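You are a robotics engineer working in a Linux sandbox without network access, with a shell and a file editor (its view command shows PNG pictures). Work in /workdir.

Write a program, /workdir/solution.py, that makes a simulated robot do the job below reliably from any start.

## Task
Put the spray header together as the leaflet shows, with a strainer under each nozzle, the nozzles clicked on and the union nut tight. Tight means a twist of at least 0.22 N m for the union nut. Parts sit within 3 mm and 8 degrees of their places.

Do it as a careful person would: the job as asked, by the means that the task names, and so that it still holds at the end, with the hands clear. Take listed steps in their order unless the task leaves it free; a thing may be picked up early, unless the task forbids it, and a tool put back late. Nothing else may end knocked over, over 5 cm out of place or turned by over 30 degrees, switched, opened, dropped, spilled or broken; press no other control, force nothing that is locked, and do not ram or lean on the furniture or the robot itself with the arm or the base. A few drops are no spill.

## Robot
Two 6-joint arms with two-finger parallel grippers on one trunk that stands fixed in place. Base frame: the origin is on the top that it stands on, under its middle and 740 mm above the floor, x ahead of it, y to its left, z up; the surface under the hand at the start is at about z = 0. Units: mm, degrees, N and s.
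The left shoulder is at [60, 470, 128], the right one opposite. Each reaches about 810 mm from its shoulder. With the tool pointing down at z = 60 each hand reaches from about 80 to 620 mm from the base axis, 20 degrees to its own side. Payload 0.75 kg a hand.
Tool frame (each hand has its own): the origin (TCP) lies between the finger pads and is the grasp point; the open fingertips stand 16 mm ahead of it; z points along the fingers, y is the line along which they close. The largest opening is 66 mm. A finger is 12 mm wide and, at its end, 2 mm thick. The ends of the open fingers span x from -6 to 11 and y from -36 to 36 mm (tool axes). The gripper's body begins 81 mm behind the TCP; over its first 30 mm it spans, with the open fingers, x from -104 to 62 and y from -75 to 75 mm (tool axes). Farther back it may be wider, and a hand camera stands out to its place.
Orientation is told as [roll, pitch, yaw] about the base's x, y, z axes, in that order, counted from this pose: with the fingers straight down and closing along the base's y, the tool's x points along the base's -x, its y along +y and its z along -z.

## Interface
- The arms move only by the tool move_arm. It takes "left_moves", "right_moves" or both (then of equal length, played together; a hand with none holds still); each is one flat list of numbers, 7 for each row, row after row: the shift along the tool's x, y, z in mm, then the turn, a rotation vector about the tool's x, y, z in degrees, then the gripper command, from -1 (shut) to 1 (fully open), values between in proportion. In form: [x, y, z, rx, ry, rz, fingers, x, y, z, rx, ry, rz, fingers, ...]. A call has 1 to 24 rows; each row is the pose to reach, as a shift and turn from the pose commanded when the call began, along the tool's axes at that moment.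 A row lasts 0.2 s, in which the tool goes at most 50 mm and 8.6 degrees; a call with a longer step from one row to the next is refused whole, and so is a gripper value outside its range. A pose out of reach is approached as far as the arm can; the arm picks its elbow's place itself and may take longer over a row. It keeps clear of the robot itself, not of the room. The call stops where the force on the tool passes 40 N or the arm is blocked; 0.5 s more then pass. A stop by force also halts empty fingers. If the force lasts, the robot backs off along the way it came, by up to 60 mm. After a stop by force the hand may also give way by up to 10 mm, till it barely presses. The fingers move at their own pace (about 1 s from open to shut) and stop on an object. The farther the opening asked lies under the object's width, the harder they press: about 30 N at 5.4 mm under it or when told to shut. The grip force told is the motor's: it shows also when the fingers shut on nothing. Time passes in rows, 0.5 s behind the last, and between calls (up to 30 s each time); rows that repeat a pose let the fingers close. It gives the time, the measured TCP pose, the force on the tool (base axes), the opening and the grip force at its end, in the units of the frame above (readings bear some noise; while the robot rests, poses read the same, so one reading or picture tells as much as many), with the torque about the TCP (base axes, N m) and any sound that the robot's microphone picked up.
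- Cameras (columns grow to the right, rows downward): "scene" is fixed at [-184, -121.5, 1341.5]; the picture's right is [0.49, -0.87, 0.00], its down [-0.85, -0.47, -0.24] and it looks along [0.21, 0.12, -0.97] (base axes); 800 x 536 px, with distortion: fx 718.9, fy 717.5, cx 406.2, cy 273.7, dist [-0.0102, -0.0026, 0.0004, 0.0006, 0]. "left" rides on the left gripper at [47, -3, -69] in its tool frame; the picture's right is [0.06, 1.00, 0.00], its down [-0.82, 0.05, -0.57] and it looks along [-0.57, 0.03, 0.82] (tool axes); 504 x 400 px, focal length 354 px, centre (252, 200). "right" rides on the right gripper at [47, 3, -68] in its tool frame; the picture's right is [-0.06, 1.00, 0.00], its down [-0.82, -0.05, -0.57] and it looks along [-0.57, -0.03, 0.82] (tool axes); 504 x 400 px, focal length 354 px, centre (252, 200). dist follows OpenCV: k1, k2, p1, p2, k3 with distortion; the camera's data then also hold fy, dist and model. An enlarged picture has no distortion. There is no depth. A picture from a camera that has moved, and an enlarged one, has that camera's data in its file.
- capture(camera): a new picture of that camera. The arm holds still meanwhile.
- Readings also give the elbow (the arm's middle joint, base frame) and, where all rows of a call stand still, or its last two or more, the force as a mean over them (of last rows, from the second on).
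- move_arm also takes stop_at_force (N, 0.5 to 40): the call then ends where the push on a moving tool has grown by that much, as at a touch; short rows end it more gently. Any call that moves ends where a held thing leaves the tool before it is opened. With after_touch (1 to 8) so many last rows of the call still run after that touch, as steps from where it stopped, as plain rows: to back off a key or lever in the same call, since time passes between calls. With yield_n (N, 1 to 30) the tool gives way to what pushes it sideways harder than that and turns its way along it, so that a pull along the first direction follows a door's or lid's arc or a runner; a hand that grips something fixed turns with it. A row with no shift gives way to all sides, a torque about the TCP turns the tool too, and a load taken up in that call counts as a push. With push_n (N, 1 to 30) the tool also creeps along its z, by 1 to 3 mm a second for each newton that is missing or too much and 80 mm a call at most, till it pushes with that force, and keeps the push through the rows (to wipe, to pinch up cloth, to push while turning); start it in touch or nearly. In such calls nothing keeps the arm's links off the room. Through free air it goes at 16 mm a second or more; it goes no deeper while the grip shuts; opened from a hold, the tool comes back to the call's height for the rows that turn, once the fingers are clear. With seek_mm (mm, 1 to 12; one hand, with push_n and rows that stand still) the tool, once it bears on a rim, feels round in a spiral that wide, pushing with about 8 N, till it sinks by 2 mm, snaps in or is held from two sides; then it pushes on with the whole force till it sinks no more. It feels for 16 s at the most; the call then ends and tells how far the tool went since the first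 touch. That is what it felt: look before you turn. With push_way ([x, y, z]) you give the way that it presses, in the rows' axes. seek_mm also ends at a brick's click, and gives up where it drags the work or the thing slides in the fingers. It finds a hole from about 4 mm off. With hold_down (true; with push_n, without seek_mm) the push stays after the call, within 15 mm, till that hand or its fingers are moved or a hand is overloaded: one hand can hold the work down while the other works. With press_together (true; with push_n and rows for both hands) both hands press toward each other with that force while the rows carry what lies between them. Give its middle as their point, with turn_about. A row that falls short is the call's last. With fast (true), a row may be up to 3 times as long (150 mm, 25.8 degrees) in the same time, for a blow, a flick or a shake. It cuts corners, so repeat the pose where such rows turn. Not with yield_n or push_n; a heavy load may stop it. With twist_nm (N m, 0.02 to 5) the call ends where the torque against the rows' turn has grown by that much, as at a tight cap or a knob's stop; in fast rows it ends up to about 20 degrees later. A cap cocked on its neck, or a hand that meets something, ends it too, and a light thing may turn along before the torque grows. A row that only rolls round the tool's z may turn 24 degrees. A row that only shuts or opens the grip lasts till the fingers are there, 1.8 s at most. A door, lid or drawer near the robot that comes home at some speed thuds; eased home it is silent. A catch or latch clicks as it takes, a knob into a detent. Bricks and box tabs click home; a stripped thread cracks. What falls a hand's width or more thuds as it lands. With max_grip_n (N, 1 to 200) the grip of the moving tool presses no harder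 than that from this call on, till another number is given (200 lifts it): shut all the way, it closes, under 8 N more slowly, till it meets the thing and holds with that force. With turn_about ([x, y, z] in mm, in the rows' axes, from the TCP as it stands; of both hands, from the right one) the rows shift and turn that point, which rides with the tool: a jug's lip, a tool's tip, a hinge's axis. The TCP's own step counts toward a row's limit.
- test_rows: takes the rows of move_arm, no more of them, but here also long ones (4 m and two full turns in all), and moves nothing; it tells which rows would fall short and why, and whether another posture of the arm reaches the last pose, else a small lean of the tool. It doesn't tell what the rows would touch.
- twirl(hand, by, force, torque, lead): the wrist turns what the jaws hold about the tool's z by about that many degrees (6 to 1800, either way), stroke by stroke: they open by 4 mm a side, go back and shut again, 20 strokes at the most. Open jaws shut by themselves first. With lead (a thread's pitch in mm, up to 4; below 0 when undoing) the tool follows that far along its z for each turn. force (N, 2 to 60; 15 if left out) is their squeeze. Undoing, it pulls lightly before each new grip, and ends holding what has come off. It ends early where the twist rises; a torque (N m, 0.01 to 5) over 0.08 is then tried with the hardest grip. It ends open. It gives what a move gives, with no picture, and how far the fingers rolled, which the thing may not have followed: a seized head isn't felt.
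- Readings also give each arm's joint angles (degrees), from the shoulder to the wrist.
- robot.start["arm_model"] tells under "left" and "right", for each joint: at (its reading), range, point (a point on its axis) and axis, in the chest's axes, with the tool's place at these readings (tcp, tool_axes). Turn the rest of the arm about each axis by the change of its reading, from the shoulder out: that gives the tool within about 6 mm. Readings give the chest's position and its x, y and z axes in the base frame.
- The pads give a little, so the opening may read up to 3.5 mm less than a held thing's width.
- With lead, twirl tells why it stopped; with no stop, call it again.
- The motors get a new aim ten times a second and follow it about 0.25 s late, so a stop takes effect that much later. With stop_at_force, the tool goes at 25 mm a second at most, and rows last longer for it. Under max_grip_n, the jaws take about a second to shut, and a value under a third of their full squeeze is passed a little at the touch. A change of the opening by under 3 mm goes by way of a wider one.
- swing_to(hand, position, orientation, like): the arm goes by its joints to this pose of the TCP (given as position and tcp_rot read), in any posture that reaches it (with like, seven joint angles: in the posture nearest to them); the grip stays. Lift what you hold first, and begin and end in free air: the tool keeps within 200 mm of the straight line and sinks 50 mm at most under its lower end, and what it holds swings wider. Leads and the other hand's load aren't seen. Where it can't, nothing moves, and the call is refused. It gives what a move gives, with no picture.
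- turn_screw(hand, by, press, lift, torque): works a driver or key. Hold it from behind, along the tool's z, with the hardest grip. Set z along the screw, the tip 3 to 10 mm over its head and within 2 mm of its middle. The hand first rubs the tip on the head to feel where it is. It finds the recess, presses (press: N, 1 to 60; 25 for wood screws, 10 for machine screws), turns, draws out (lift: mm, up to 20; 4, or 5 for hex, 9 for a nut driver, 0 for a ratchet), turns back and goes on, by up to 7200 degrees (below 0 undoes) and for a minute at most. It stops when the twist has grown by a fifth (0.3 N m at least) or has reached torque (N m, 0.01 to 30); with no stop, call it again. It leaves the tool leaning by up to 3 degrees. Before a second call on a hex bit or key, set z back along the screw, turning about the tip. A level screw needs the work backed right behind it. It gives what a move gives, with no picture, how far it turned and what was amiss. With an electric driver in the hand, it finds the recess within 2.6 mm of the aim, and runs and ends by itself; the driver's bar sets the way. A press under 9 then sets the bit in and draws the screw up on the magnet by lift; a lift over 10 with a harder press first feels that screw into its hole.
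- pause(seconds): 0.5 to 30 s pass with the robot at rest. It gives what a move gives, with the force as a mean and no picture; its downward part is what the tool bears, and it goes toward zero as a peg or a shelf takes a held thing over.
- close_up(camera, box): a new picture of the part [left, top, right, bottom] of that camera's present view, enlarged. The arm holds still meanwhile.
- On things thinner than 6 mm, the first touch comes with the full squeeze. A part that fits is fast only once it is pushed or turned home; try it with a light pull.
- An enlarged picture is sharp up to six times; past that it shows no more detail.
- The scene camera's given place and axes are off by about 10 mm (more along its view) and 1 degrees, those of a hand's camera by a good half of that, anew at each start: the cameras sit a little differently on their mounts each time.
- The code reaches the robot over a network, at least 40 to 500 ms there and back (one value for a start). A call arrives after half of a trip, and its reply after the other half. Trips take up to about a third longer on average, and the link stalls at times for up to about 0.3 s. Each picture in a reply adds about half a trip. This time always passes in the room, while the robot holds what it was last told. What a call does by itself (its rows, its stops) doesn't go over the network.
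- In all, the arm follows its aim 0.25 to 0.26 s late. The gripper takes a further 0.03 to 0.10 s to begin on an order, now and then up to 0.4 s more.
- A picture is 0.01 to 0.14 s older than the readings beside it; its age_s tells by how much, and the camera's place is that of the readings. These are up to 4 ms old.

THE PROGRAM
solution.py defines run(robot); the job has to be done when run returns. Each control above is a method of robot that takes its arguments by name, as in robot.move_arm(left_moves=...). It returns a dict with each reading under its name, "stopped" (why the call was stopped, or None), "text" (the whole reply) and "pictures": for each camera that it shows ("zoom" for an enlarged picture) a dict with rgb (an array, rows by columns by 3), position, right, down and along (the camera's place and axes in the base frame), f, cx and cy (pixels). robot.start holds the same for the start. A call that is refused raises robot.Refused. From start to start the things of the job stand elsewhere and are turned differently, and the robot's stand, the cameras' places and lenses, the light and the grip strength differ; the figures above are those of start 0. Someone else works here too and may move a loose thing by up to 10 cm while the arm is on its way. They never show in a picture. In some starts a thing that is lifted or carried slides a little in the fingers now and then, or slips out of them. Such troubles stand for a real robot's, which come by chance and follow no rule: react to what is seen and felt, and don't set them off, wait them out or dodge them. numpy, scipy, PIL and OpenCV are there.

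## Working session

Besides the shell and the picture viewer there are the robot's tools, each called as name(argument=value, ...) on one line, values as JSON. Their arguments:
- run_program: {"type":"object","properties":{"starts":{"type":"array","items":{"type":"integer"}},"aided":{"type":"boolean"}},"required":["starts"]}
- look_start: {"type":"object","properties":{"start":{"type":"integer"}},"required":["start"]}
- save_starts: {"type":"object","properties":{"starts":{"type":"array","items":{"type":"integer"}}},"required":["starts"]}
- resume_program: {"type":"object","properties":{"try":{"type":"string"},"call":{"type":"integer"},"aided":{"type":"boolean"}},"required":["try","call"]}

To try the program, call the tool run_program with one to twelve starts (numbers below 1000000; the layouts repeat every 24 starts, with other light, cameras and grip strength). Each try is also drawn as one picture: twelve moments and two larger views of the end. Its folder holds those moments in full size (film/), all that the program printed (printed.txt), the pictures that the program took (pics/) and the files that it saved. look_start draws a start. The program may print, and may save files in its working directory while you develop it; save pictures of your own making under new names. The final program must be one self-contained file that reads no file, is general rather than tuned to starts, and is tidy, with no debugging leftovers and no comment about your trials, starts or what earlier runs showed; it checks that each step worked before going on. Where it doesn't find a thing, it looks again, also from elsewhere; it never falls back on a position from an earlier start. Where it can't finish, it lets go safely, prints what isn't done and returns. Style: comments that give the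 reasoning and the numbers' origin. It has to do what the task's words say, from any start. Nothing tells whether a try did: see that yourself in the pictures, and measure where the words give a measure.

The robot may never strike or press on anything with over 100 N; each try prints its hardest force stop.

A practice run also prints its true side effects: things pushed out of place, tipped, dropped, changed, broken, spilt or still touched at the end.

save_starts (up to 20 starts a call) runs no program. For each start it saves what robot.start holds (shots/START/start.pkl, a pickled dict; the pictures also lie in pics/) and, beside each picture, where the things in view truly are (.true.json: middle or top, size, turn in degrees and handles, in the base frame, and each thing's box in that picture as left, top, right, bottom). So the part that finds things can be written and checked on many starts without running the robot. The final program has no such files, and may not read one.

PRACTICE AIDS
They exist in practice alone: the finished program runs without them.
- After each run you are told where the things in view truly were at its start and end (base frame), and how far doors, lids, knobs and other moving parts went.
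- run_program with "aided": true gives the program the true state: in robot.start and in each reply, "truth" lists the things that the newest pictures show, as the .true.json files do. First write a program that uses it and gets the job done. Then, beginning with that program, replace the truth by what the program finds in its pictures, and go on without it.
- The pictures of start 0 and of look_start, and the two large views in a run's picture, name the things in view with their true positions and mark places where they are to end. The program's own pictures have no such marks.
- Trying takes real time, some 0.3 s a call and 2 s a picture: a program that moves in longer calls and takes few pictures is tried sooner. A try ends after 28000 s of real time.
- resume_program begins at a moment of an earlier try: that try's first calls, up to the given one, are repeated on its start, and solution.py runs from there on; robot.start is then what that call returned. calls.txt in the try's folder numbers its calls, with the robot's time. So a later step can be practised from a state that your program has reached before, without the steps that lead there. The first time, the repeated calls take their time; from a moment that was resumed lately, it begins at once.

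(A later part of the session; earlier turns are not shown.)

```bash
cd /workdir; cat src/d_find.py src/e_world.py
```

```text
# The parts

class Kind:
    """A sort of part. Its profile was measured in enlarged pictures.

    probe: a ring (radius, height) on its top that shows its colour. rims: radii of the circles seen there.
    grip: the fingertips' height over its foot. sunk: how much of it a hole may hide.
    meets, seat: its foot's height over the table where it first meets its place, and where it is home.
    """

    def __init__(self, name, colour, shape, probe, rims, grip, meets, seat, sunk=0):
        self.name, self.colour, self.shape, self.probe, self.rims = name, colour, shape, probe, rims
        self.grip, self.meets, self.seat = grip, meets, seat
        self.upper = shape.above(sunk) if sunk else shape
        self.width = 2 * np.interp(grip + 1, *shape.outer.T[::-1])


NOZZLE = Shape([(14, 0), (14, 25.4), (12.4, 28.8), (6, 30.6), (5, 33)], [(2.75, 33)],
               [(14, 0), (14, 25.4), (12.4, 28.8), (5, 33), (2.75, 33)], soft=25.4)
RESTRICTOR = Kind("flow restrictor", "green", Shape([(8, 0), (8, 28)], [(3, 28)]), (5.5, 28), (8, 3), 19, 40, 24, 16)
WASHER = Kind("washer", "dark", Shape([(15, 0), (15, 8)], [(9, 0), (9, 8)]), (12, 8), (15, 9), 2, 52, 40)
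TAIL = Kind("hose tail", "brass", Shape([(15, 0), (15, 3), (11.4, 3), (11.4, 37), (9.7, 43)], [(7, 43)]),
            (8.4, 43), (9.7, 7), 22, 52, 48)
NUT = Kind("union nut", "grey", Shape([(21, 0), (21, 17), (20.4, 20)], [(12.2, 15.5), (12.2, 20)], soft=17),
           (16, 20), (20.5, 12), 6, 91, 43)
NUT_ON_TAIL = Shape([(21, 0), (21, 17), (20.4, 20), (11.4, 20), (11.4, 42)], rims=[(21, 0), (21, 17), (20.4, 20), (11.8, 20)], soft=17)
STRAINER = Kind("strainer", "white", Shape([(5, 0), (6, 1), (6, 6), (6, 18), (6, 23), (5, 24)]), (3, 24), (5.7,), 15, 36, 24, 12)
BLUE = Kind("blue nozzle", "blue", NOZZLE, (9, 28), (13.5,), 12, 48, 24)
RED = Kind("red nozzle", "red", NOZZLE, (9, 28), (13.5,), 12, 48, 24)

# The leaflet: the order of its steps, and what goes on each mouth (blue inside, red outside, then the inlet).
KINDS = [RESTRICTOR, WASHER, TAIL, NUT, STRAINER, BLUE, RED]
STACKS = [[STRAINER, BLUE if abs(a) < 90 else RED] for a, _, _ in MOUTHS[:8]] + [KINDS[:4]]


class Part:
    """A loose part: where its foot is and which way its axis points."""

    def __init__(self, kind, foot, axis=UP):
        self.kind, self.foot, self.axis = kind, foot, axis

    def middle(self):
        return self.foot + self.axis * self.kind.shape.height / 2

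    def bounds(self):
        """Points round it, with some margin."""
        size = np.hypot(self.kind.shape.radius, self.kind.shape.height / 2) + 3
        return self.middle() + size * np.vstack([np.eye(3), -np.eye(3)])


def tint(view, colour):
    """Mask of the pixels of a colour. The limits lie about halfway between the parts' colours and grey."""
    if not view.tints:
        g = np.log(view.rgb.astype(np.float32) + 10)
        red, blue, light = g[..., 0] - g[..., 1], g[..., 2] - g[..., 1], g.mean(2)
        light = light - np.percentile(light[view.free > 0][::20], 60)
        plain = (abs(red) < 0.2) & (abs(blue) < 0.25)
        view.tints = {"red": (red > 0.5) & (blue > -0.4), "blue": (blue > 0.3) & (red < -0.2),
                      "green": (red < -0.3) & (blue < -0.2), "brass": (red > 0.08) & (red < 0.45) & (blue < -0.28),
                      "plain": plain, "white": plain & (light > -0.15), "grey": plain & (light < -0.1),
                      "dark": plain & (light < -0.45)}
    return view.tints[colour] * view.free


def share_of(view, colour, points):
    """The share of the visible points that show a colour."""
    points = points[view.shows(points)]
    return float(sample(tint(view, colour), view.pixels(points)).mean()) if len(points) else 0.0


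def ring(r, z=0.0, count=24):
    return np.array([r * heading(a) + z * UP for a in np.arange(count) * 360 / count])


def examine(view, kind, foot, half, shape=None):
    """The best place for an upright part near foot, and how sure it is that one stands there (0 to 1)."""
    foot, match, share = view.locate(shape or kind.upper, foot, half)
    return foot, (share > 0.45) * match * min(1.0, share_of(view, kind.colour, foot + ring(*kind.probe)) / 0.75)


def standing(view, kind):
    """What looks like upright parts of a kind in a view. Strainers in their tray stand 4 mm up."""
    z = 4.0 * (kind is STRAINER)
    places, _ = candidates(view, z + kind.probe[1], kind.rims, tint(view, kind.colour), kind.probe[0])
    found = []
    for p in places:
        raised = z and share_of(view, "plain", at(p, 0) + ring(14, 13)) < 0.5
        found.append(examine(view, kind, view.ground(view.pixels(at(p, z + kind.probe[1])), z * raised + kind.probe[1]) - kind.probe[1] * UP, 3))
    return [Part(kind, foot) for foot, sure in found if sure > 0.5]


def bare(view, spot, radius):
    """Whether a view shows nothing but the plain table round a spot."""
    points = grid(radius, 1.5)
    points = spot + points[np.linalg.norm(points, axis=1) < radius]
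    seen = points[view.shows(points)]
    return (len(seen) > 0.6 * len(points) and share_of(view, "plain", seen) > 0.97
            and (sample(view.edges, view.pixels(seen))[:, 2] > 0.04 ** 2).mean() < 0.015)


class Grip:
    """How a part sits between the fingers.

    slant: the tool's pitch while the part is upright. foot: the part's foot from TIP, in tool axes.
    """

    def __init__(self, kind, slant):
        self.kind, self.slant = kind, slant
        if abs(slant) < 30:
            self.foot = -kind.grip * self.axis()
        else:       # from the side: round its middle, with the fingertips just past its axis
            self.foot = -0.55 * kind.shape.height * self.axis() - 3 * UP

    def axis(self):
        return turn([0, -self.slant, 0]) @ -UP

    def pose(self, foot, axis, yaw):
        """The hand's pose that gives the part this foot and axis."""
        pitch = (self.slant + np.degrees(np.arctan2(axis @ heading(yaw), axis[2])) + 180) % 360 - 180
        return np.r_[foot - axes([0, pitch, yaw]) @ self.foot, 0, pitch, yaw]

    def measure(self, view):
        """Finds the part in an enlarged picture, since it may have slid or swung between the pads."""
        def place(x):
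            swing = turn([0, -x[3], 0])
            return view.tip + view.tool @ (swing @ self.foot + x[:3]), view.tool @ swing @ self.axis()

        shape, slides, tries = self.kind.shape, np.arange(-8, 8.1, 0.3), []
        for depth in (-3, 0, 3, 6, 9):
            for swing in range(-20, 21, 4):
                outline = shape.outline(*place(np.array([0, 0, depth, swing])), view.eye)
                match = view.match(outline, slides[:, None] * view.tool[:, 0]) - 0.005 * (abs(slides) + abs(depth) + abs(swing))
                tries.append((match.max(), np.array([slides[match.argmax()], 0, depth, swing])))
        starts = [x for _, x in sorted(tries, key=lambda one: -one[0])[:4]] + [np.zeros(4)]
        view = view.zoom(np.vstack([shape.outline(*place(x), view.eye)[0] for x in starts]))
        fits = [view.refine(shape, place, x, np.array([3, 0.5, 3, 4])) for x in starts]
        matches = [view.match(shape.outline(*place(x), view.eye), np.zeros((1, 3)))[0] - 0.003 * abs(x).sum() for x in fits]
        x = fits[np.argmax(matches)]
        note("  held", self.foot, self.slant, max(matches), np.array(matches), x)
        if max(matches) > 0.3:
            self.foot, self.slant = (place(x)[0] - view.tip) @ view.tool, self.slant + x[3]


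# The table

# Points on the camera and on the gripper's body, from TIP in tool axes.
BODY = np.array([(x, y, -78) for x in (30, 50) for y in (-20, 0, 20)]
                + [(x, y, -h) for h in (97, 127) for x in np.linspace(-107, 59, 9) for y in np.linspace(-75, 75, 8)])

# Where parts may be, and what the hands aim at to look there (x, y, yaw; mirrored for the right hand).
TABLE = np.array([(x, y, 15) for x in range(-20, 411, 25) for y in range(-525, 526, 25)], float)
OUTLOOKS = [(x, y, yaw) for x in (80, 150, 220, 290) for y in range(0, 421, 70) for yaw in (0, -90)]


def hand_points(opening):
    """BODY, and points on the fingers, which widen toward the hand."""
    return np.vstack([BODY, [(x, side * y, -h) for h in (0, 6, 13, 22, 32, 45, 60, 78) for side in (-1, 1)
                             for x in (-5 - 0.35 * h, 0, 5 + 0.3 * h)
                             for y in (opening / 2, min(opening / 2 + 1.5 + 0.58 * h, 75))]])


class Bench:
    """What is known of the table: the header and what is on it, the loose parts, and the room among them."""

    def __init__(self, arms, header):
        self.arms, self.header, self.parts = arms, header, []
        self.level = [0] * 9        # how many parts of its stack each mouth has
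        self.fast = set()           # the mouths whose nozzle has clicked or whose nut is tight
        self.taken = []             # spots that turned out not to be bare
        self.relayed = False        # whether the last of the parts is on its way to a mouth
        self.back = 360.0           # the leaflet's foot is at least this far ahead

    def missing(self, kind):
        return [k for k, stack in enumerate(STACKS) if kind in stack[self.level[k]:]]

    def posts(self, but=None):
        """Everything on the table as upright cylinders (x, y, radius, top), but for what stands at one place."""
        bars = [(a, b, 0) for a in np.linspace(-130, 130, 21) for b in (-42, 42)]
        things = [(p, 18, 24) for p in bars @ turn([0, 0, self.header[2]]).T + at(self.header, 0)]
        things.append((self.header, 33, 28))
        for k, mouth in enumerate(mouths(self.header)):
            things.append((mouth, 16 if k == 8 else 10, mouth[2]))
            things += [(mouth, kind.width / 2, kind.seat + kind.shape.height) for kind in STACKS[k][:self.level[k]]]
        for part in self.parts:
            shape = part.kind.shape
            if part.foot is not but:
                things += [(p, shape.radius, p[2] + shape.radius * span(part.axis, UP))
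                           for p in np.linspace(part.foot, part.foot + shape.height * part.axis, 3)]
        things += [((0, 0), 50, 70), ((0, 0), 18, 2000)]        # the trunk
        things += [(arm.shoulder, *size) for arm in self.arms for size in ((105, 25), (55, 170))]
        return np.array([(p[0], p[1], r, top) for p, r, top in things if but is None or span(p, but) > 3])

    def room(self, pose, hand, posts):
        """The least distance in mm between the hand's points in this pose and anything else."""
        p = pose[:3] + hand @ axes(pose[3:]).T
        aside = np.hypot(p[:, None, 0] - posts[:, 0], p[:, None, 1] - posts[:, 1]) - posts[:, 2]
        leaflet = 0.9 * (self.back + 0.42 * p[:, 2] - p[:, 0])       # it leans back by 24 degrees
        return min(np.maximum(aside, p[:, None, 2] - posts[:, 3]).min(), leaflet.min(), p[:len(BODY), 2].min())

    def on_header(self, p):
        a, b, _ = abs(flat(p - at(self.header, 0)) @ turn([0, 0, self.header[2]]))
        return (a < 140 and abs(b - 42) < 15) or (a < 25 and b < 42)

    def sweep(self, places, weights, count):
        """Views from high above, each from where the most is seen of the places that have been seen the least."""
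        posts, hand, options = self.posts(), hand_points(66), []
        for arm in self.arms:
            for x, y, yaw in OUTLOOKS:
                pose = aim(arm, np.array([x, y * arm.side, 0]), 330, [0, 10, yaw * arm.side])
                if self.room(pose, hand, posts) > 30 and arm.reaches(pose):
                    R = axes(pose[3:])
                    rays = places - pose[:3] - R @ (arm.mount[0] - TIP)
                    u, v, w = (rays @ R @ arm.mount[1]).T
                    # In the picture with a margin, above or between the open fingers, and within 40 degrees of plumb.
                    shown = (abs(u) < 0.62 * w) & (abs(v) < 0.48 * w) & ((abs(u) < 0.24 * w) | (v < -0.27 * w))
                    options.append((arm, pose, shown & (np.hypot(*rays.T[:2]) < -0.85 * rays[:, 2])))
        pose = min((arm.pose() for arm in self.arms), key=lambda pose: abs(pose[1]))
        for _ in range(count):
            gains = [weights[shown].sum() * np.exp(-span(pose, other) / 700) for _, other, shown in options]
            arm, pose, shown = options.pop(np.argmax(gains))
            yield overlook(self.arms, arm, pose)
            weights[shown] *= 0.05

    # Looking at the header

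    def sight(self, view, k, half, level=None):
        """Where a view shows the top of mouth k's stack, and how surely it is what it should be."""
        mouth, level = mouths(self.header)[k], self.level[k] if level is None else level
        if level == 0:
            foot, match, share = view.locate(INLET if k == 8 else PORT, mouth, half)
            return foot, match * (share > 0.55)
        kind = STACKS[k][level - 1]
        heights = {NUT: (43, 40, 37), BLUE: (30, 24), RED: (30, 24)}.get(kind, (kind.seat,))       # loose to fast
        shape = NUT_ON_TAIL if kind is NUT else None
        return max((examine(view, kind, at(mouth, z), half, shape) for z in heights), key=lambda hit: hit[1])

    def align(self, view):
        """Fits the header's place to the ports that a view shows; says how well they showed."""
        hits = [self.sight(view, k, 6) for k in range(8)]
        good = [k for k, (_, sure) in enumerate(hits) if sure > 0.45]
        if len(good) < 4:
            return 0.0
        seen, drawn = np.array([hits[k][0][:2] for k in good]) @ [1, 1j], MOUTHS[good, :2] @ [1, 1j]
        angle = np.angle(np.vdot(drawn - drawn.mean(), seen - seen.mean()))
        middle = (seen - drawn * np.exp(1j * angle)).mean()
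        self.header = np.array([middle.real, middle.imag, np.degrees(angle)])
        return sum(sure for _, sure in hits)

    def inspect(self):
        """Finds the header anew, and sees what is on each mouth."""
        tops = {(STACKS[k][n - 1].seat + STACKS[k][n - 1].probe[1], STACKS[k][n - 1].rims) if n else EMPTY_PORT
                for k, n in enumerate(self.level[:8])}
        old = self.header[2]
        found, view = find_header(self.arms, tops)
        fits = []
        for yaw in (found[2], found[2] + 180):      # its two ends differ only by what is on them
            self.header = np.r_[found[:2], yaw]
            fits.append((self.align(view) + 0.2 * np.cos(np.radians(yaw - old)), self.header))
        self.header = max(fits, key=lambda fit: fit[0])[1]
        tops = mouths(self.header) + np.outer([12] * 8 + [25], UP)
        unseen = np.ones(9)
        for view in self.sweep(tops, unseen, 8):
            for k in np.nonzero(unseen)[0]:
                bounds = tops[k] + np.vstack([ring(22, z) for z in (-25, 25)] if k == 8 else [ring(16, z) for z in (-15, 15)])
                if view.shows(bounds).all() and span(tops[k], view.eye) < view.eye[2] - tops[k, 2] and self.review(view.zoom(bounds), k):
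                    unseen[k] = 0
            if not unseen.any():
                break

    def review(self, view, k):
        """Corrects the count of the parts on mouth k by a view of it; says whether that view was clear."""
        now = self.level[k]
        sure = {n: self.sight(view, k, 5, n)[1] for n in range(len(STACKS[k]) + 1) if abs(n - now) < 2}
        note("inspect", k, now, {n: round(float(s), 2) for n, s in sure.items()})
        if sure.get(now + 1, 0) > 0.55:
            self.level[k] += 1
        elif sure[now] < 0.35 and sure.get(now - 1, 0) > 0.6:
            self.level[k] -= 1
            self.fast.discard(k)
        return sure[self.level[k]] > 0.5

    # Looking for the loose parts

    def wanted(self):
        """The kinds of which not all are accounted for; the larger first, as a smaller may seem to lie in them."""
        kinds = sorted(KINDS, key=lambda kind: -kind.shape.radius)
        return [kind for kind in kinds if sum(part.kind is kind for part in self.parts) < len(self.missing(kind))]

    def new(self, part):
        """Whether a part stands clear of the leaflet, the header and the parts that are known."""
        p = part.middle()
        return (p[0] < 425 and not self.on_header(p)
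                and all(span(p, other.middle()) > part.kind.shape.radius + other.kind.shape.radius - 4 for other in self.parts))

    def survey(self):
        """Looks over the table till all loose parts are found. Each is confirmed in an enlarged picture."""
        self.parts, self.relayed = [], False
        middle = (TABLE[:, 0] > 10) & (TABLE[:, 0] < 390) & (abs(TABLE[:, 1]) < 400)
        for view in self.sweep(TABLE, np.where(middle, 1.0, 0.1), 28):
            for kind in self.wanted():
                for part in standing(view, kind):
                    if kind in self.wanted() and self.new(part):
                        part.foot, sure = examine(view.zoom(part.bounds()), kind, part.foot, 3)
                        note("found", kind.name, part.foot, sure, [t[:2] for t in true(near=part.foot) if span(t[1], part.foot) < 20])
                        if sure > 0.62:
                            self.parts.append(part)
            if not self.wanted():
                break
        self.back = max([self.back] + [part.foot[0] + part.kind.shape.radius + 15 for part in self.parts])
```

```bash
cd /workdir; cat src/f_plan.py
```

```text
# Choosing arm, grip and pose

SLANTS = (0, -12, 12, -22, 22)      # a slight slant of the hand lengthens its reach


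def backed(pose, grip):
    """The pose from which the empty hand looks at a part that it grips at `pose`: 38 mm short of its top."""
    distance = grip.kind.shape.height - grip.kind.grip + 38
    return np.r_[pose[:3] - distance * axes(pose[3:])[:, 2], pose[3:]]


def waiting(pose, grip, attempt=0):
    """The pose from which the hand looks at a mouth: the held part is 35 mm over it, and aside so as not to hide it.

    A small part is looked over. Tail and nut fill too much of the picture, and are looked past, to the left
    or right; so are the others if the first attempt has failed.
    """
    kind = grip.kind
    large = kind in (TAIL, NUT)
    side = (-1) ** attempt * (40 if large else 28 if attempt else 0)
    ahead = kind.shape.radius + 0.75 * grip.slant - (15 if large else 7 if attempt else -1)
    aside = ahead * heading(pose[5]) + side * heading(pose[5] + 90)
    return lifted(pose, kind.meets - kind.seat + 35) + np.r_[aside, 0, 0, 0]


def opening_for(kind):
    return min(kind.width + 15, 66)


class Planner(Bench):

    def stance(self, arm, grip, foot, axis=UP, looking=backed):
        """The best pose for holding a part here, and its merit; None if there is none.

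        Room counts up to 14 mm. Near full stretch the arm steps coarsely, which counts against a pose.
        """
        middle, distance = arm.bearing(foot), span(foot, arm.shoulder)
        # Close to its base the hand fits only with its fingers closing across the line to the shoulder.
        yaws = middle + (np.arange(-165, 166, 15) if distance > 185 else np.arange(-15, 16, 5))
        if abs(axis[2]) < 0.7:      # the fingers must close across a lying part
            yaws = np.degrees(np.arctan2(axis[1], axis[0])) + np.arange(-360, 361, 180)
        posts, hand, options = self.posts(foot), hand_points(opening_for(grip.kind)), []
        for yaw in yaws[abs(yaws - middle) < 167]:
            pose = grip.pose(foot, axis, yaw)
            look = looking(pose, grip)
            stretch = max(arm.stretch(look), arm.stretch(lifted(pose, look[2] - pose[2])))
            if abs(pose[4]) < 62 and stretch < 594:
                room = min(self.room(pose, hand, posts), self.room(look, hand, posts))
                # The forearm must pass the trunk, which stands at the origin.
                forearm = np.linspace(arm.shoulder, pose[:3] - 216 * axes(pose[3:])[:, 2], 20)
                if room > 3 and np.hypot(*forearm.T[:2]).min() > 75:
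                    options.append((min(room, 14) - abs(yaw - middle) / 60 - max(stretch - 565, 0) / 6, pose, look))
        for merit, pose, look in sorted(options, key=lambda option: -option[0]):
            way = [climb(arm, look)[1], look, *(lifted(pose, height) for height in (50, 35, 20, 10, 0))]
            if (arm.reaches(pose) and arm.reaches(look) and arm.reaches(way[0], 600)
                    and min(self.room(step, hand, posts) for step in (way[0], climb(arm, look)[0])) > 3
                    and (distance > 235 or arm.clears(way))):
                return pose, merit
        return None

    def stance_at(self, arm, grip, k, attempt=0):
        """The same for a part at home on mouth k."""
        home = at(mouths(self.header)[k], grip.kind.seat)
        return self.stance(arm, grip, home, looking=lambda pose, grip: waiting(pose, grip, attempt))

    def peek(self, arm, spot, yaw):
        """A pose from which a spot is seen past the side of the held part; None if neither side has room."""
        looks = [climb(arm, aim(arm, spot + side * heading(yaw + 90), 230, [0, 0, yaw], 14))[1] for side in (90, -90)]
        posts, hand = self.posts(), hand_points(66)
        return min((look for look in looks if self.room(look, hand, posts) > 20 and span(look, arm.shoulder) > 200
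                    and arm.reaches(look, 600)), key=arm.stretch, default=None)

    def takes(self, part):
        """The ways of taking a part (merit, arm, grip, pose), the best first.

        The hand pitches 38 degrees one way and 52 the other before it meets the table, which together is the
        quarter turn that stands a lying part up.
        """
        slants = SLANTS if part.axis[2] > 0.7 else (38, -52, 90, -90) if part.axis[2] > -0.7 else (128, -142)
        takes = []
        for arm in self.arms:
            for grip in (Grip(part.kind, slant) for slant in slants):
                stance = self.stance(arm, grip, part.foot, part.axis)
                if stance:
                    takes.append((stance[1] - abs(grip.slant) / 6, arm, grip, stance[0]))
        return sorted(takes, key=lambda take: -take[0])

    def direct(self, part, k):
        """The best way of taking a part with which it can go straight onto mouth k; None if there is none."""
        ways = [(take, self.stance_at(*take[1:3], k)) for take in self.takes(part) if abs(take[2].slant) < 30]
        return max(((take[0] + stance[1], *take[1:]) for take, stance in ways if stance), key=lambda take: take[0], default=None)

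    def spots(self, arm, grip, k=None):
        """Free spots (as a part there, and the hand's pose) from which the held part can go on toward mouth k.

        It is stood up if the grip allows that, else laid so that the next grip will.
        """
        kind, posts = grip.kind, self.posts()
        upright = abs(grip.slant) < 65
        places = grid(300, 20) + [220, 0, 0]
        free = (np.linalg.norm(places[:, None, :2] - posts[:, :2], axis=2) - posts[:, 2]).min(1)
        free = np.minimum(free, self.back - places[:, 0]) - (kind.shape.radius if upright else kind.shape.height / 2)
        goal = arm.pose() if k is None else mouths(self.header)[k] if upright else np.array([200, 220 * arm.side])
        for i in np.argsort(np.linalg.norm(places[:, :2] - goal[:2], axis=1) - 4 * np.minimum(free, 40)):
            p = places[i]
            reach = [span(p, each.shoulder) for each in (arm, *self.arms)]
            if free[i] < 18 or p[0] < 60 or reach[0] > 650 or min(reach) <= 235 or any(span(p, q) < 30 for q in self.taken):
                continue
            for part in [Part(kind, p)] if upright else [laid(kind, p, angle) for angle in range(0, 360, 45)]:
                stance = self.stance(arm, grip, part.foot, part.axis)
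                if stance and (k is None or (self.direct(part, k) if upright else any(abs(t[2].slant) < 65 for t in self.takes(part)))):
                    yield part, stance[0]

    def route(self, part, k):
        """The next way of taking a part toward mouth k, and whether it gets there in one go."""
        take = self.direct(part, k)
        if take:
            return take[1:], True
        for take in self.takes(part):
            if next(self.spots(*take[1:3], k), None):
                return take[1:], False
        raise Trouble(f"no way was found to bring the {part.kind.name} from {np.round(part.foot[:2])}")


def laid(kind, middle, angle):
    """A part that lies on its side. The hose tail rests on its flange and its last barb, so it slopes."""
    axis = unit(heading(angle) - 0.105 * (kind is TAIL) * UP)
    return Part(kind, at(middle, kind.shape.radius) - flat(axis) * kind.shape.height / 2, axis)
```

```bash
cd /workdir; cat src/g_job.py
```

```text
# Doing it

TIGHT = 0.5     # N m: twice what is asked, as the wrist's own friction is part of the reading

# For the planner, the shut fingertips are a part whose place is the top of a nozzle, loose (63) or home (57).
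FINGERTIPS = Kind("fingertips", None, Shape([(1, 0), (1, 1)]), None, None, 0, 63, 57)


class Job(Planner):

    def __init__(self, arms, header):
        super().__init__(arms, header)
        self.begun = False
        self.draws = 0

    def clear_for(self, arm):
        withdraw(self.arms[arm is self.arms[0]])

    def pick(self, arm, grip, pose, part):
        kind = part.kind
        self.clear_for(arm)
        travel(arm, backed(pose, grip), opening=opening_for(kind))
        foot, sure = examine(arm.look(), kind, part.foot, 13)
        note("pick", kind.name, arm.hand, grip.slant, pose, sure, foot - part.foot)
        if sure < 0.5:
            raise Trouble(f"the {kind.name} is not at {np.round(part.foot[:2])}")
        pose = grip.pose(foot, part.axis, pose[5])
        arm.settle(pose)
        arm.jaws(0, max_grip_n=200)
        note("  grip", arm.width, (arm.pose() - pose)[:5])
        if not -4 < arm.width - kind.width < 2:        # the pads give, so it reads up to 3.5 mm less
            raise Trouble(f"the {kind.name} was not gripped")
        pose = arm.pose()
        grip.foot = (foot - pose[:3]) @ axes(pose[3:]) * [1, 0, 1]
        arm.grip = grip
        self.parts.remove(part)

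    def release(self, arm):
        """Opens the jaws, lifts the hand straight off the part and looks at it."""
        grip, arm.grip, here = arm.grip, None, arm.pose()
        look = backed(here, grip)
        arm.jaws(opening_for(grip.kind))
        arm.move(lifted(here, 0.7 * (look[2] - here[2])), look)
        return arm.look()

    def put(self, arm, k=None):
        """Sets the held part down on a bare spot of the table."""
        grip = arm.grip
        for part, pose in self.spots(arm, grip, k):
            middle = at(part.middle(), 0)
            look = self.peek(arm, middle, pose[5])
            if look is None:
                continue
            travel(arm, look)
            view = arm.look()
            note("put", middle, pose, bare(view, middle, grip.kind.shape.radius + 14))
            if bare(view, middle, grip.kind.shape.radius + 14):
                break
            self.taken.append(middle)
        else:
            raise Trouble(f"there is no room to put the {grip.kind.name} down")
        grip.measure(view)
        pose = grip.pose(part.foot, part.axis, pose[5])
        travel(arm, lifted(pose, 30))
        arm.descend(lifted(pose, 4))
        height = arm.press(pose, 4, lambda height: 2)
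        if height > 6:
            self.taken.append(middle)
            raise Trouble(f"the {grip.kind.name} met something on its way down")
        view = self.release(arm)
        part.foot, sure = examine(view, grip.kind, part.foot, 6)
        note("  stands", height, sure, part.foot, true(near=part.foot))
        if sure < 0.5:
            raise Trouble(f"the {grip.kind.name} did not stay where it was put")
        self.parts.append(part)

    def take_aim(self, arm, k, attempt):
        """Looks at mouth k and at the held part; the pose that brings that home, or None if the mouth is not seen."""
        grip = arm.grip
        stance = self.stance_at(arm, grip, k, attempt)
        if stance is None:
            return None
        travel(arm, waiting(stance[0], grip, attempt))
        view = arm.look()
        mouth, sure = self.sight(view, k, 8)
        note("fit", k, attempt, stance[0], sure, flat(mouth - mouths(self.header)[k]))
        if sure < (0.5 if self.level[k] else 0.65):      # an empty mouth has no colour to vouch for it
            return None
        grip.measure(view)
        return grip.pose(at(mouth, grip.kind.seat), UP, stance[0][5])

    def enter(self, arm, home, attempt):
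        """Lowers the held part into its place; says whether it got there. If not, it is lifted off again."""
        grip, kind = arm.grip, arm.grip.kind
        depth = kind.meets - kind.seat
        arm.move(lifted(home, depth + 22))
        arm.descend(lifted(home, depth + 4))
        note("  over", (arm.pose() - home)[:5], true(kind.name.split()[-1], home))
        # Heights may be 2 to 3 mm off. A nozzle is only slid on here: the port's rim stops it at 12, the bead at 6.
        nozzle = kind.shape is NOZZLE
        enough, entered = (9, 10) if nozzle else (-7, 2.5) if kind is TAIL else (1.5, min(depth - 4.5, 6))
        height = arm.press(home, 6, lambda h: 0.5 * h - 3 if 16 < h < depth - 4 else 3.5, enough)
        note("  seat", height, False, true(kind.name.split()[-1], home))
        if height > entered and (attempt > 1 or not nozzle):        # seeking might click a nozzle on askew
            arm.seek()
            height = arm.pose()[2] - home[2] - 1.5 * (not nozzle)
            note("  sought", height, arm.reply["stopped"], true(kind.name.split()[-1], home))
        if height < entered or arm.snapped:
            return True
        arm.move(lifted(arm.pose(), depth + 20 - height))
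        return False

    def fit(self, arm, k):
        """Brings the held part home on mouth k, lets go and sees that it stays there."""
        kind, unseen, arm.snapped = arm.grip.kind, 0, False
        for attempt in range(5):
            home = self.take_aim(arm, k, attempt)
            unseen += home is None
            if unseen > 1:
                raise Trouble(f"the place for the {kind.name} is not where it was")
            if home is not None and self.enter(arm, home, attempt):
                break
        else:
            raise Trouble(f"the {kind.name} does not go into its place")
        _, sure = self.sight(self.release(arm), k, 8, self.level[k] + 1)
        if arm.snapped:
            self.fast.add(k)
        note("  fitted", sure, true(kind.name.split()[-1], mouths(self.header)[k]))
        if sure < 0.5:
            raise Trouble(f"the {kind.name} was not seen in its place")
        self.level[k] += 1

    def draw_tray(self, blocked):
        """Draws the tray 20 mm off the arm's base, by the nearest strainer that can be gripped."""
        for part in sorted(self.parts, key=lambda part: span(part.foot, blocked.foot)):
            if part.kind is STRAINER and part.foot[2] > 2 and (takes := self.takes(part)):
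                _, arm, grip, pose = takes[0]
                self.pick(arm, grip, pose, part)
                arm.move(arm.pose() + np.r_[20 * heading(arm.bearing(blocked.foot)), 0, 0, 0], speed=5)
                self.release(arm)
                break
        self.draws += 1
        self.survey()

    def bring(self, kind, k):
        """Takes one part a stage nearer to mouth k: onto it, or onto a spot from which that can be done."""
        # Mouths are served from the left, so the part nearest the left arm goes first; a part just set down goes on.
        parts = sorted((part for part in self.parts if part.kind is kind), key=lambda part: span(part.foot, self.arms[0].shoulder))
        if not parts:
            raise Trouble(f"no {kind.name} was found")
        part = self.parts[-1] if self.relayed else parts[0]
        self.relayed = False
        if kind is STRAINER and part.foot[2] > 2 and self.draws < 2 and not self.takes(part):
            return self.draw_tray(part)
        (arm, grip, pose), direct = self.route(part, k)
        self.pick(arm, grip, pose, part)
        if self.on_header(part.foot):
            arm.move(lifted(arm.pose(), 30), speed=10)
        if direct:
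            self.fit(arm, k)
        else:
            self.put(arm, k)
            self.relayed = True

    def click(self, k):
        """Presses a nozzle home with the shut fingertips; if it will not snap, it is left to be taken off again.

        Pressed by its sides it would tip, as they lie so near its foot. It snaps at 8 to 15 N.
        """
        top = at(mouths(self.header)[k], FINGERTIPS.seat)
        arms = sorted(self.arms, key=lambda arm: span(arm.shoulder, top))
        ways = ((arm, grip, stance[0]) for grip in (Grip(FINGERTIPS, slant) for slant in SLANTS) for arm in arms
                if (stance := self.stance(arm, grip, top)))
        arm, grip, home = next(ways, [None] * 3)
        if arm is None:
            raise Trouble("a nozzle is out of reach")
        self.clear_for(arm)
        arm.snapped = False
        for force in (20, 26, 30):
            travel(arm, backed(home, grip), opening=30)
            foot, sure = self.sight(arm.look(), k, 8)
            note("click", k, arm.hand, grip.slant, home, sure, true("nozzle", foot))
            if sure < 0.4:
                raise Trouble("a nozzle is not where it was")
            home[:2] = foot[:2]
            arm.move(lifted(home, 32), opening=0)
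            arm.descend(lifted(home, 10))
            arm.press(home, force, lambda height: 3)
            note("  pressed", (arm.pose() - home)[:3], arm.push, arm.snapped, true("nozzle", foot))
            arm.move(lifted(arm.pose(), 30))
            note("  clicked", true("nozzle", foot))
            if arm.snapped:
                return self.fast.add(k)
        self.level[k] -= 1
        self.parts.append(Part(STACKS[k][-1], foot))
        self.relayed = True

    def tighten(self):
        """Runs the nut down in long strokes with a light grip, then pulls it tight in small steps."""
        inlet = mouths(self.header)[8]
        arm = min(self.arms, key=lambda arm: span(arm.shoulder, inlet))
        self.clear_for(arm)

        def around(z, yaw):     # the wrist rolls about the TCP; the nut's middle goes a third of the way from there to TIP
            return np.r_[at(inlet, z) + 0.67 * flat(axes([0, 0, yaw]) @ TIP), 0, 0, yaw]

        posts, hand = self.posts(inlet), hand_points(60)
        runs = [[]]
        for yaw in arm.bearing(inlet) + np.arange(150, -151, -10):
            if self.room(around(43, yaw), hand, posts) > 4:
                runs[-1].append(yaw)
            else:
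                runs.append([])
        yaws = max(runs, key=len)
        if len(yaws) < 5:
            raise Trouble("there is no room to turn the nut")
        for stroke in range(2200 // int(yaws[0] - yaws[-1] - 25)):      # some three turns of 2 mm bring it home
            # Each stroke may drag the header a little, so the nut is sighted anew from above.
            travel(arm, around(ALOFT, yaws[0]), opening=60)
            inlet, sure = self.sight(arm.look(), 8, 10)
            note("nut", arm.hand, yaws[0], yaws[-1], sure, inlet, true("header"))
            if sure < 0.5:
                raise Trouble("the nut is not where it was")
            self.header[:2] = inlet[:2]
            arm.settle(around(inlet[2] + NUT.grip, yaws[0]))
            arm.jaws(0, max_grip_n=15)
            if not -4 < arm.width - NUT.width < 3:
                raise Trouble("the nut was not gripped")
            snug = arm.roll(arm.pose()[5] - yaws[-1] - 25, 2, twist_nm=0.15)
            note("  stroke", yaws[0] - arm.pose()[5], arm.twist, arm.width, snug)
            tight = snug and self.pull_tight(arm, yaws[-1])
            arm.jaws(60, max_grip_n=200)
            arm.move(lifted(arm.pose(), 50), around(ALOFT, arm.pose()[5]))
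            if tight:
                self.fast.add(8)
                return self.inspect()
        raise Trouble("the nut does not come tight")

    def pull_tight(self, arm, last_yaw):
        """Turns the gripped nut on in small steps; says whether it came tight before the wrist ran out of room.

        The header begins to turn on the table at about 0.6 N m, so a twist that stays high counts as well.
        """
        arm.jaws(0, max_grip_n=200)
        twists = [0, 0, 0]
        while arm.pose()[5] > last_yaw:
            arm.roll(3 if len(twists) == 3 or twists[-1] > 0.15 else 8)
            note("  pull", arm.twist)
            twists.append(arm.twist)
            if twists[-1] > TIGHT or min(twists[-4:]) > 0.7 * TIGHT:
                return True
        return False

    def next_step(self):
        """The first step of the leaflet that is still open, as a function; None if there is none."""
        order = np.argsort(-mouths(self.header)[:, 1])
        for kind in KINDS:
            for k in order:
                stack, level = STACKS[k], self.level[k]
                if stack[level:level + 1] == [kind]:
                    return lambda: self.bring(kind, k)
                if stack[-1] is kind and level == len(stack) and k not in self.fast:
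                    return self.tighten if kind is NUT else lambda: self.click(k)
        return None

    def free_hands(self):
        """Puts down what is held, opens the jaws and parks both arms."""
        for arm in self.arms:
            if arm.grip and arm.width > arm.grip.kind.width - 5:
                self.put(arm)
            arm.grip = None
            if arm.opening == 0:
                arm.jaws(min(max(arm.width + 15, 30), 66), max_grip_n=200)
        for arm in sorted(self.arms, key=lambda arm: arm.pose()[2]):
            withdraw(arm)

    def undone(self):
        """What is still open, in words."""
        todo = [f"{len(self.missing(kind))} x {kind.name} not fitted" for kind in KINDS if self.missing(kind)]
        loose = [stack[-1] for k, stack in enumerate(STACKS) if self.level[k] == len(stack) and k not in self.fast]
        return todo + [f"{kind.name} not {'tight' if kind is NUT else 'clicked on'}" for kind in loose]

    def take_stock(self):
        """With empty hands: what is on the header, and where the other parts are."""
        self.free_hands()
        if self.begun:
            self.inspect()
        self.begun = True
        if self.undone():
            self.survey()

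    def work(self):
        """Works through the leaflet. It takes stock at the start, after any trouble and at the end.

        It gives up after twelve steps or troubles in a row that have brought it no further.
        """
        best, idle, unsure = 0, 0, True
        while idle < 12:
            try:
                if unsure or not self.undone():
                    self.take_stock()
                    if not self.undone():
                        return
                    unsure = False
                mark(self)
                self.next_step()()
            except Trouble as trouble:
                note("TROUBLE", trouble, [t for t in true() if t[2] > 10])
                print(f"Taking stock, as {trouble}.")
                unsure = True
            progress = sum(self.level) + len(self.fast)
            best, idle = max(best, progress), 0 if progress > best else idle + 1
```

```bash
cd /workdir; cat mk.py ed.py lg.py; for f in dev/dbg.py dev/q1.py dev/off.py dev/pics.py dev/st.py dev/fin.py dev/sim.py; do echo "#### $f"; cat $f; done; ls dev; ls runs | tail -30; df -h /workdir | tail -1
```

```text
# usage: mk.py experiment.py [run call]  -> builds solution.py for practice
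import sys,glob,pickle,base64
s=''.join(open(f).read() for f in sorted(glob.glob('src/*.py')))+open('dev/dbg.py').read()+open(sys.argv[1]).read()
if len(sys.argv)>2:
    S=pickle.load(open(f'runs/{sys.argv[2]}/states.pkl','rb'))
    if len(sys.argv)==3: print(list(S)); sys.exit()
    s+='\nSTATE=%r\n'%base64.b64encode(S[int(sys.argv[3])])
open('solution.py','w').write(s); compile(s,'solution.py','exec')
def sub(f,*pairs):
    f='/workdir/'+(f if '/' in f else 'src/'+f); s=open(f).read()
    for a,b in zip(pairs[::2],pairs[1::2]):
        assert s.count(a)==1,(f,s.count(a),a); s=s.replace(a,b)
    open(f,'w').write(s)
def between(f,a,b,new):
    f='/workdir/'+(f if '/' in f else 'src/'+f); s=open(f).read(); i=s.index(a); j=s.index(b,i) if b else len(s)
    open(f,'w').write(s[:i]+new+s[j:])
import pickle,glob
def LOG(run): return pickle.loads(b''.join(open(f,'rb').read() for f in sorted(glob.glob(f'/workdir/runs/{run}/log.pkl*'))))
#### dev/dbg.py

import time,pickle,base64,zlib,traceback
np.set_printoptions(precision=2,suppress=True,linewidth=200)
SPY=[]
NOTES=[]
def note(*a):
    s=' '.join(map(str,['[%d %.0f]'%(SPY[0].n,SPY[0].t) if SPY else '',*[round(float(x),2) if isinstance(x,(float,np.floating)) else x for x in a]]))
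    NOTES.append(s+'\n'); open('notes.txt','a').write(s+'\n')
    if 'UNDONE' in s or 'Traceback' in s: print(s)
def mark(b): SPY[0].mark(b)
def true(name=None,near=None):
    T=[t for t in SPY[0].truth or [] if name is None or name in t['name']]
    if near is not None: T=sorted(T,key=lambda t:span(t['centre'],near))[:1]
    return [(t['name'],t['centre'],t['tilt'],t['foot_top_z'],t['yaw']) for t in T]
class Spy:
    def __init__(s,robot,state=None):
        s.r=robot; s.start=state['start'] if state else robot.start; [p.setdefault('rgb',np.zeros((2,2,3),np.uint8)) for p in s.start['pictures'].values()]; s.Refused=robot.Refused; s.log=[('start',{},s.slim(s.start))]; s.n=state['n'] if state else 0; s.truth=robot.start.get('truth'); s.t=0; SPY.append(s); s.arms=[]; s.bench=None; s.states={}
    def slim(s,o):
        d={a:b for a,b in o.items() if a not in('pictures',)}
        d['pictures']={c:{a:(b if a!='rgb' else cv2.imencode('.png',b)[1]) for a,b in p.items()} for c,p in o.get('pictures',{}).items()}
        if d['pictures']: d['cal']={a.hand:(a.errors.copy(),a.width) for a in getattr(s,'arms',[])}
        d['n']=s.__dict__.get('n',0)
        return d
    def __getattr__(s,name):
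        if name=='arms': return []
        def f(**k):
            t0=time.time(); o=getattr(s.r,name)(**k); s.n+=1; t1=time.time(); d=s.slim(o); d['wall']=(t0,t1,time.process_time(),list(o.get('pictures',{})))
            if name=='move_arm': d['pictures']={}
            s.log.append((name,k,d)); s.truth=o.get('truth',s.truth); s.t=o.get('time',s.t)
            return o
        return f
    def mark(s,b):
        st={k:v for k,v in s.start.items() if k not in('pictures','truth')}; st['pictures']={c:{a:x for a,x in p.items() if a!='rgb'} for c,p in s.start['pictures'].items()}
        s.states[s.n]=zlib.compress(pickle.dumps(dict(n=s.n,start=st,arms=[(a.errors,a.pull,a.opening,a.q) for a in s.arms],header=b.header,back=b.back,extra={k:v for k,v in b.__dict__.items() if k in('level','fast','taken','relayed','begun')},parts=[(KINDS.index(p.kind),{k:v for k,v in p.__dict__.items() if k!='kind'}) for p in b.parts])))
    def save(s):
        b=pickle.dumps(s.log)
        for i in range(0,len(b),30000000): open('log.pkl.%02d'%(i//30000000),'wb').write(b[i:i+30000000])
        pickle.dump(s.states,open('states.pkl','wb'))
def begin(robot,cls=None):
    cls=cls or Bench
    state=pickle.loads(zlib.decompress(base64.b64decode(STATE))) if 'STATE' in globals() else None
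    r=Spy(robot,state)
    if state:
        for p in r.start['pictures'].values(): p['rgb']=np.zeros((2,2,3),np.uint8)
    arms=r.arms=[Arm(r,h) for h in('left','right')]
    if state:
        o=robot.pause(seconds=0.5); r.n+=1
        for a,x in zip(arms,state['arms']): a.errors,a.pull,a.opening,a.q=x; a.take(o)
        b=cls(arms,state['header']); b.back=state['back']; b.__dict__.update(state.get('extra',{}))
        for k,d in state['parts']: p=Part(KINDS[k],None); p.__dict__.update(d); b.parts.append(p)
    else:
        for a in arms: withdraw(a)
        b=cls(arms,calibrate(arms))
    return r,b
#### dev/q1.py
def run(robot):
    r,b=begin(robot,Job)
    try:
        b.begun='STATE' in globals()
        b.work(); b.free_hands(); note('UNDONE',b.undone())
    except Exception: note(traceback.format_exc())
    finally:
        r.save(); open('notes.txt','w').write(''.join(NOTES))
#### dev/off.py
import sys; sys.path[:0]=['/workdir']; from lg import LOG
import sys,glob,pickle,os; sys.path[:0]=['/workdir']
from tools_montage import montage
exec(''.join(open(f).read() for f in sorted(glob.glob('/workdir/src/*.py'))))
np.set_printoptions(precision=2,suppress=True,linewidth=200)
def note(*a): print(*a)
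class R_:
    class Refused(Exception): pass
def load(run,lo=0,hi=10**9):
    L=LOG(run); r=R_(); r.start=L[0][2]
    arms={h:Arm(r,h) for h in('left','right')}; V=[]
    cal=[o['cal'] for _,_,o in L if o.get('cal')][-1]
    for h,a in arms.items(): a.errors=cal[h][0]
    for n,(nm,k,o) in enumerate(L):
        for h,a in arms.items():
            if h+'_position' in o and (n+3>=lo and n<=hi): a.take(o)
        if nm in('capture','close_up') and k['camera']!='scene' and lo<=n<=hi:
            p=dict(list(o['pictures'].values())[0]); p['rgb']=cv2.imdecode(p['rgb'],1); a=arms[k['camera']]; a.width=o['cal'][a.hand][1]
            v=View(a,p); v.n=n; v.truth=o.get('truth'); V.append(v)
    return arms,V,L
def draw(v,outs=(),s=1,box=None,col=(0,0,255)):
    im=v.rgb[:,:,::-1]; o=np.zeros(2)
    if box is not None: im=im[box[1]:box[3],box[0]:box[2]]; o=np.array(box[:2])
    im=cv2.resize(im,None,fx=s,fy=s,interpolation=cv2.INTER_CUBIC)
    for P in outs:
        for u in (v.pixels(P)-o+.5)*s-.5: cv2.circle(im,tuple(int(x*16) for x in u),8,col,-1,cv2.LINE_AA,4)
    return im
#### dev/pics.py
import sys; sys.path[:0]=['/workdir']; from lg import LOG
# pics.py run lo hi [cols] : the program's pictures between two calls
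exec(open('/workdir/dev/off.py').read())
def pics(run,lo,hi):
    L=LOG(run); out=[]
    for nm,k,o in L[1:]:
        if lo<=o['n']<=hi and o['pictures']: out.append((f"{run[-3:]}:{o['n']}",cv2.imdecode(list(o['pictures'].values())[0]['rgb'],1)[:,:,::-1].copy()))
    return out
if __name__=='__main__':
    a=sys.argv[1:]; P=[]
    while a: P+=pics(a[0],int(a[1]),int(a[2])); a=a[3:]
    montage([p[1] for p in P],'tmp/m.png',min(len(P),4 if len(P)<13 else 6),1 if len(P)<13 else .66,[p[0] for p in P])
#### dev/st.py
# per-fit summary of runs
import re,sys
for run in sys.argv[1:]:
    print('==',run); cur=None
    for l in open(f'/workdir/runs/{run}/notes.txt'):
        m=re.match(r'\[(\d+) \d+\] pick (.*?) (left|right) (\S+) \[(.*?)\] (\S+)',l)
        if m:
            if cur: print(cur)
            p=m[5].split(); cur=f"{m[1]:>4} {m[2][:8]:8} {m[3][0]} {m[4]:>4} ({float(p[0]):.0f},{float(p[1]):.0f}) {m[6]}"
        m=re.match(r'\[(\d+) \d+\] fit (\d) (\d) \[.*?\] (\S+) \[(.*?)\]',l)
        if m: cur+=f" | k{m[2]} {m[4]}"
        m=re.match(r'\[(\d+) \d+\]   held \[.*?\] \S+ (\S+) \[.*?\] \[(.*?)\]',l)
        if m: x=[float(v) for v in m[3].split()]; cur+=f" h{m[2]}[{x[0]:.0f},{x[2]:.0f},{x[3]:.0f}]"
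        m=re.match(r'\[(\d+) \d+\]   seat (\S+) (\S+)',l)
        if m: cur+=f" s{float(m[2]):.1f}{'*' if m[3]=='True' else ''}"
        m=re.match(r'\[(\d+) \d+\]   (fitted|stands) (\S+)',l)
        if m: cur+=f" {m[2]} {m[3]}"
        m=re.match(r'\[(\d+) \d+\] (TROUBLE|UNDONE|click|  tight) (.{0,90})',l)
        if m:
            if cur: print(cur)
            cur=" "; print(f'{m[1]:>4}',m[2],m[3])
    if cur: print(cur)
#### dev/fin.py
# last known truth of each run: tilts and offsets of the nozzles
import sys; sys.path.insert(0,'/workdir')
import numpy as np
from lg import LOG
M=np.array([[a,b] for a in (-118,-62,62,118) for b in(-42,42)])
for run in sys.argv[1:]:
    run=run.split('/')[-1]; L=LOG(run); last={}; h=None; oth={}
    for name,k,d in L:
        for t in d.get('truth',[]) or []:
            if t['name']=='spray header': h=t
        for t in d.get('truth',[]) or []:
            if h is None: continue
            a=np.radians(h['yaw']); R=np.array([[np.cos(a),-np.sin(a)],[np.sin(a),np.cos(a)]])
            p=(np.array(t['centre'][:2])-h['centre'][:2])@R
            if 'nozzle' in t['name'] and 38<t['centre'][2]<44:
                k=np.linalg.norm(M-p,axis=1).argmin(); last[k]=(t['name'][0],t['tilt'],np.linalg.norm(M[k]-p),t['centre'][2])
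            if t['name'] in('hose tail','union nut','flow restrictor','sealing washer'): oth[t['name'][0]]=(t['tilt'],np.linalg.norm(p),t['centre'][2])
    print(run,' '.join('%s%.0f/%.0f'%last[k][:3] for k in sorted(last)),'|',' '.join('%s%.0f/%.0f/%.0f'%(k,*v) for k,v in oth.items()))
#### dev/sim.py
# kinematic dry run of the planner on the saved layouts
exec(open('/workdir/dev/off.py').read())
import json,time
def note(*a): pass
def true(*a,**k): return ''
class FV:
    pass
W={}
def drive(self,track,opening=None,**o):
    if opening is not None: self.opening=opening
    b=W['b']
    for q in track[::2]+track[-1:]:
        self.q=q; p=self.pose()
        if p[2]>70 or len(track)>6:
            r=b.room(p,hand_points(min(self.opening or 25,66)),b.posts(W.get('but')))
            if r<W['room'][0]: W['room']=(round(r,1),self.hand,p.round())
    W['rows']+=len(track); W['calls']+=1+len(track)//22
    self.width=W['w'] if self.opening==0 else self.opening
Arm.drive=drive; Arm.look=lambda s,box=None: FV()
def press(s,home,*a): s.move(home); s.snapped=s.grip is None; return 0
def clears(s,poses):
    W["tests"]+=1; return all(span(p,s.shoulder)-s.berth>max(108+.7*min(abs(p[5]-s.bearing(p)+5),90),128-(1.5 if p[4]>0 else 2.7)*p[4]) for p in poses[2:])
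Arm.clears=clears
def survey(s):
    b=[p for p in s.parts if p.kind is STRAINER]; W["log"].append("DRAW")
    for p in b: p.foot=p.foot+20*heading(s.arms[0].bearing(b[0].foot))
Bench.survey=survey
Arm.press=press; Grip.measure=lambda *a: None
def examine(v,k,foot,half): return foot,1
def bare(*a): return True
Bench.sight=lambda s,v,k,half,level=None:(mouths(s.header)[k],1)
Job.tighten=lambda s: s.fast.add(8)
op=Job.pick
def pick(s,arm,grip,pose,part):
    W['w']=part.kind.width-1; W['log'].append(part.kind.name[0]+arm.hand[0].upper()+(str(grip.slant) if grip.slant else '')); W['but']=part.foot; op(s,arm,grip,pose,part)
Job.pick=pick
pu=Job.put
def put(s,arm,k=None): pu(s,arm,k); W['log'].append('>(%d,%d)'%tuple(s.parts[-1].foot[:2]))
Job.put=put
N={'flow restrictor':RESTRICTOR,'sealing washer':WASHER,'hose tail':TAIL,'union nut':NUT,'jet strainer':STRAINER,'blue nozzle':BLUE,'red nozzle':RED}
def layout(n):
    r=R_(); r.start=pickle.load(open(f'/workdir/shots/{n}/start.pkl','rb')); arms=[Arm(r,h) for h in('left','right')]
    T={(t['name'],tuple(t['centre'])):t for f in glob.glob(f'/workdir/shots/{n}/pics/*.true.json') for t in json.load(open(f))['things']}.values()
    h=[t for t in T if t['name']=='spray header'][0]
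    b=Job(arms,np.array([*h['centre'][:2],h['yaw']])); b.relayed=False
    b.parts=[Part(N[t['name']],at(t['centre'],t['foot_top_z'][0])) for t in T if t['name'] in N]
    b.back=max([360]+[p.foot[0]+p.kind.shape.radius+15 for p in b.parts]); return b
if __name__=='__main__':
  for n in map(int,sys.argv[1:]):
    try: b=layout(n)
    except IndexError: print(n,'no header'); continue
    W.update(b=b,room=(99,),rows=0,calls=0,tests=0,log=[],w=0); t0=time.time(); c=len(b.parts)
    try:
        for a in b.arms: withdraw(a)
        while True:
            step=b.next_step()
            if not step: break
            try: step()
            except Trouble as e:
                if 'was found' not in str(e) or 'no way' in str(e): raise
                kind=[k for k in KINDS if k.name in str(e)][0]; k=sorted(b.missing(kind),key=lambda k:-mouths(b.header)[k][1])[0]; b.level[k]+=1; b.fast.add(k) if kind.shape is NOZZLE else 0
    except Trouble as e: W['log'].append('!!'+str(e))
    print(n,c,' '.join(W['log']),W['room'],W['rows'],W['calls'],W['tests'],round(time.time()-t0),flush=True)
a1.py
a2.py
a3.py
a4.py
c1.py
col.py
dbg.py
e1.py
e2.py
e3.py
f1.py
f2.py
f3.py
fin.py
fing.py
fing2.py
fit1.py
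fit2.py
fit3.py
fit4.py
fit5.py
geo.py
h1.py
h2.py
h3.py
h4.py
j1.py
j2.py
j3.py
j4.py
j5.py
kin.py
l1.py
lib0.py
n1.py
n2.py
n3.py
nz.py
nz2.py
off.py
p1.py
p2.py
p3.py
p4.py
p5.py
p6.py
p7.py
pic.py
pics.py
q1.py
q2.py
s1.py
s2.py
s3.py
s4.py
sim.py
st.py
sw.py
t1.py
t2.py
t3.py
v1.py
wv.py
x1.py
x2.py
x3.py
x4.py
x5.py
x_body.py
x_body2.py
x_body3.py
z1.py
z2.py
z3.py
036_start20
036_start26
036_start29
036_start43
036_start5
036_start53
037_start1226
037_start13338
037_start168039
037_start1855
037_start21852
037_start24486
037_start2968
037_start360013
037_start6302
037_start720017
037_start7997
037_start96035
038_start10393
038_start120032
038_start1248
038_start18143
038_start2092
038_start216044
038_start31683
038_start408010
038_start45849
038_start5373
038_start840022
038_start8707
/dev/vda        252G  5.1G   77G   7% /
```

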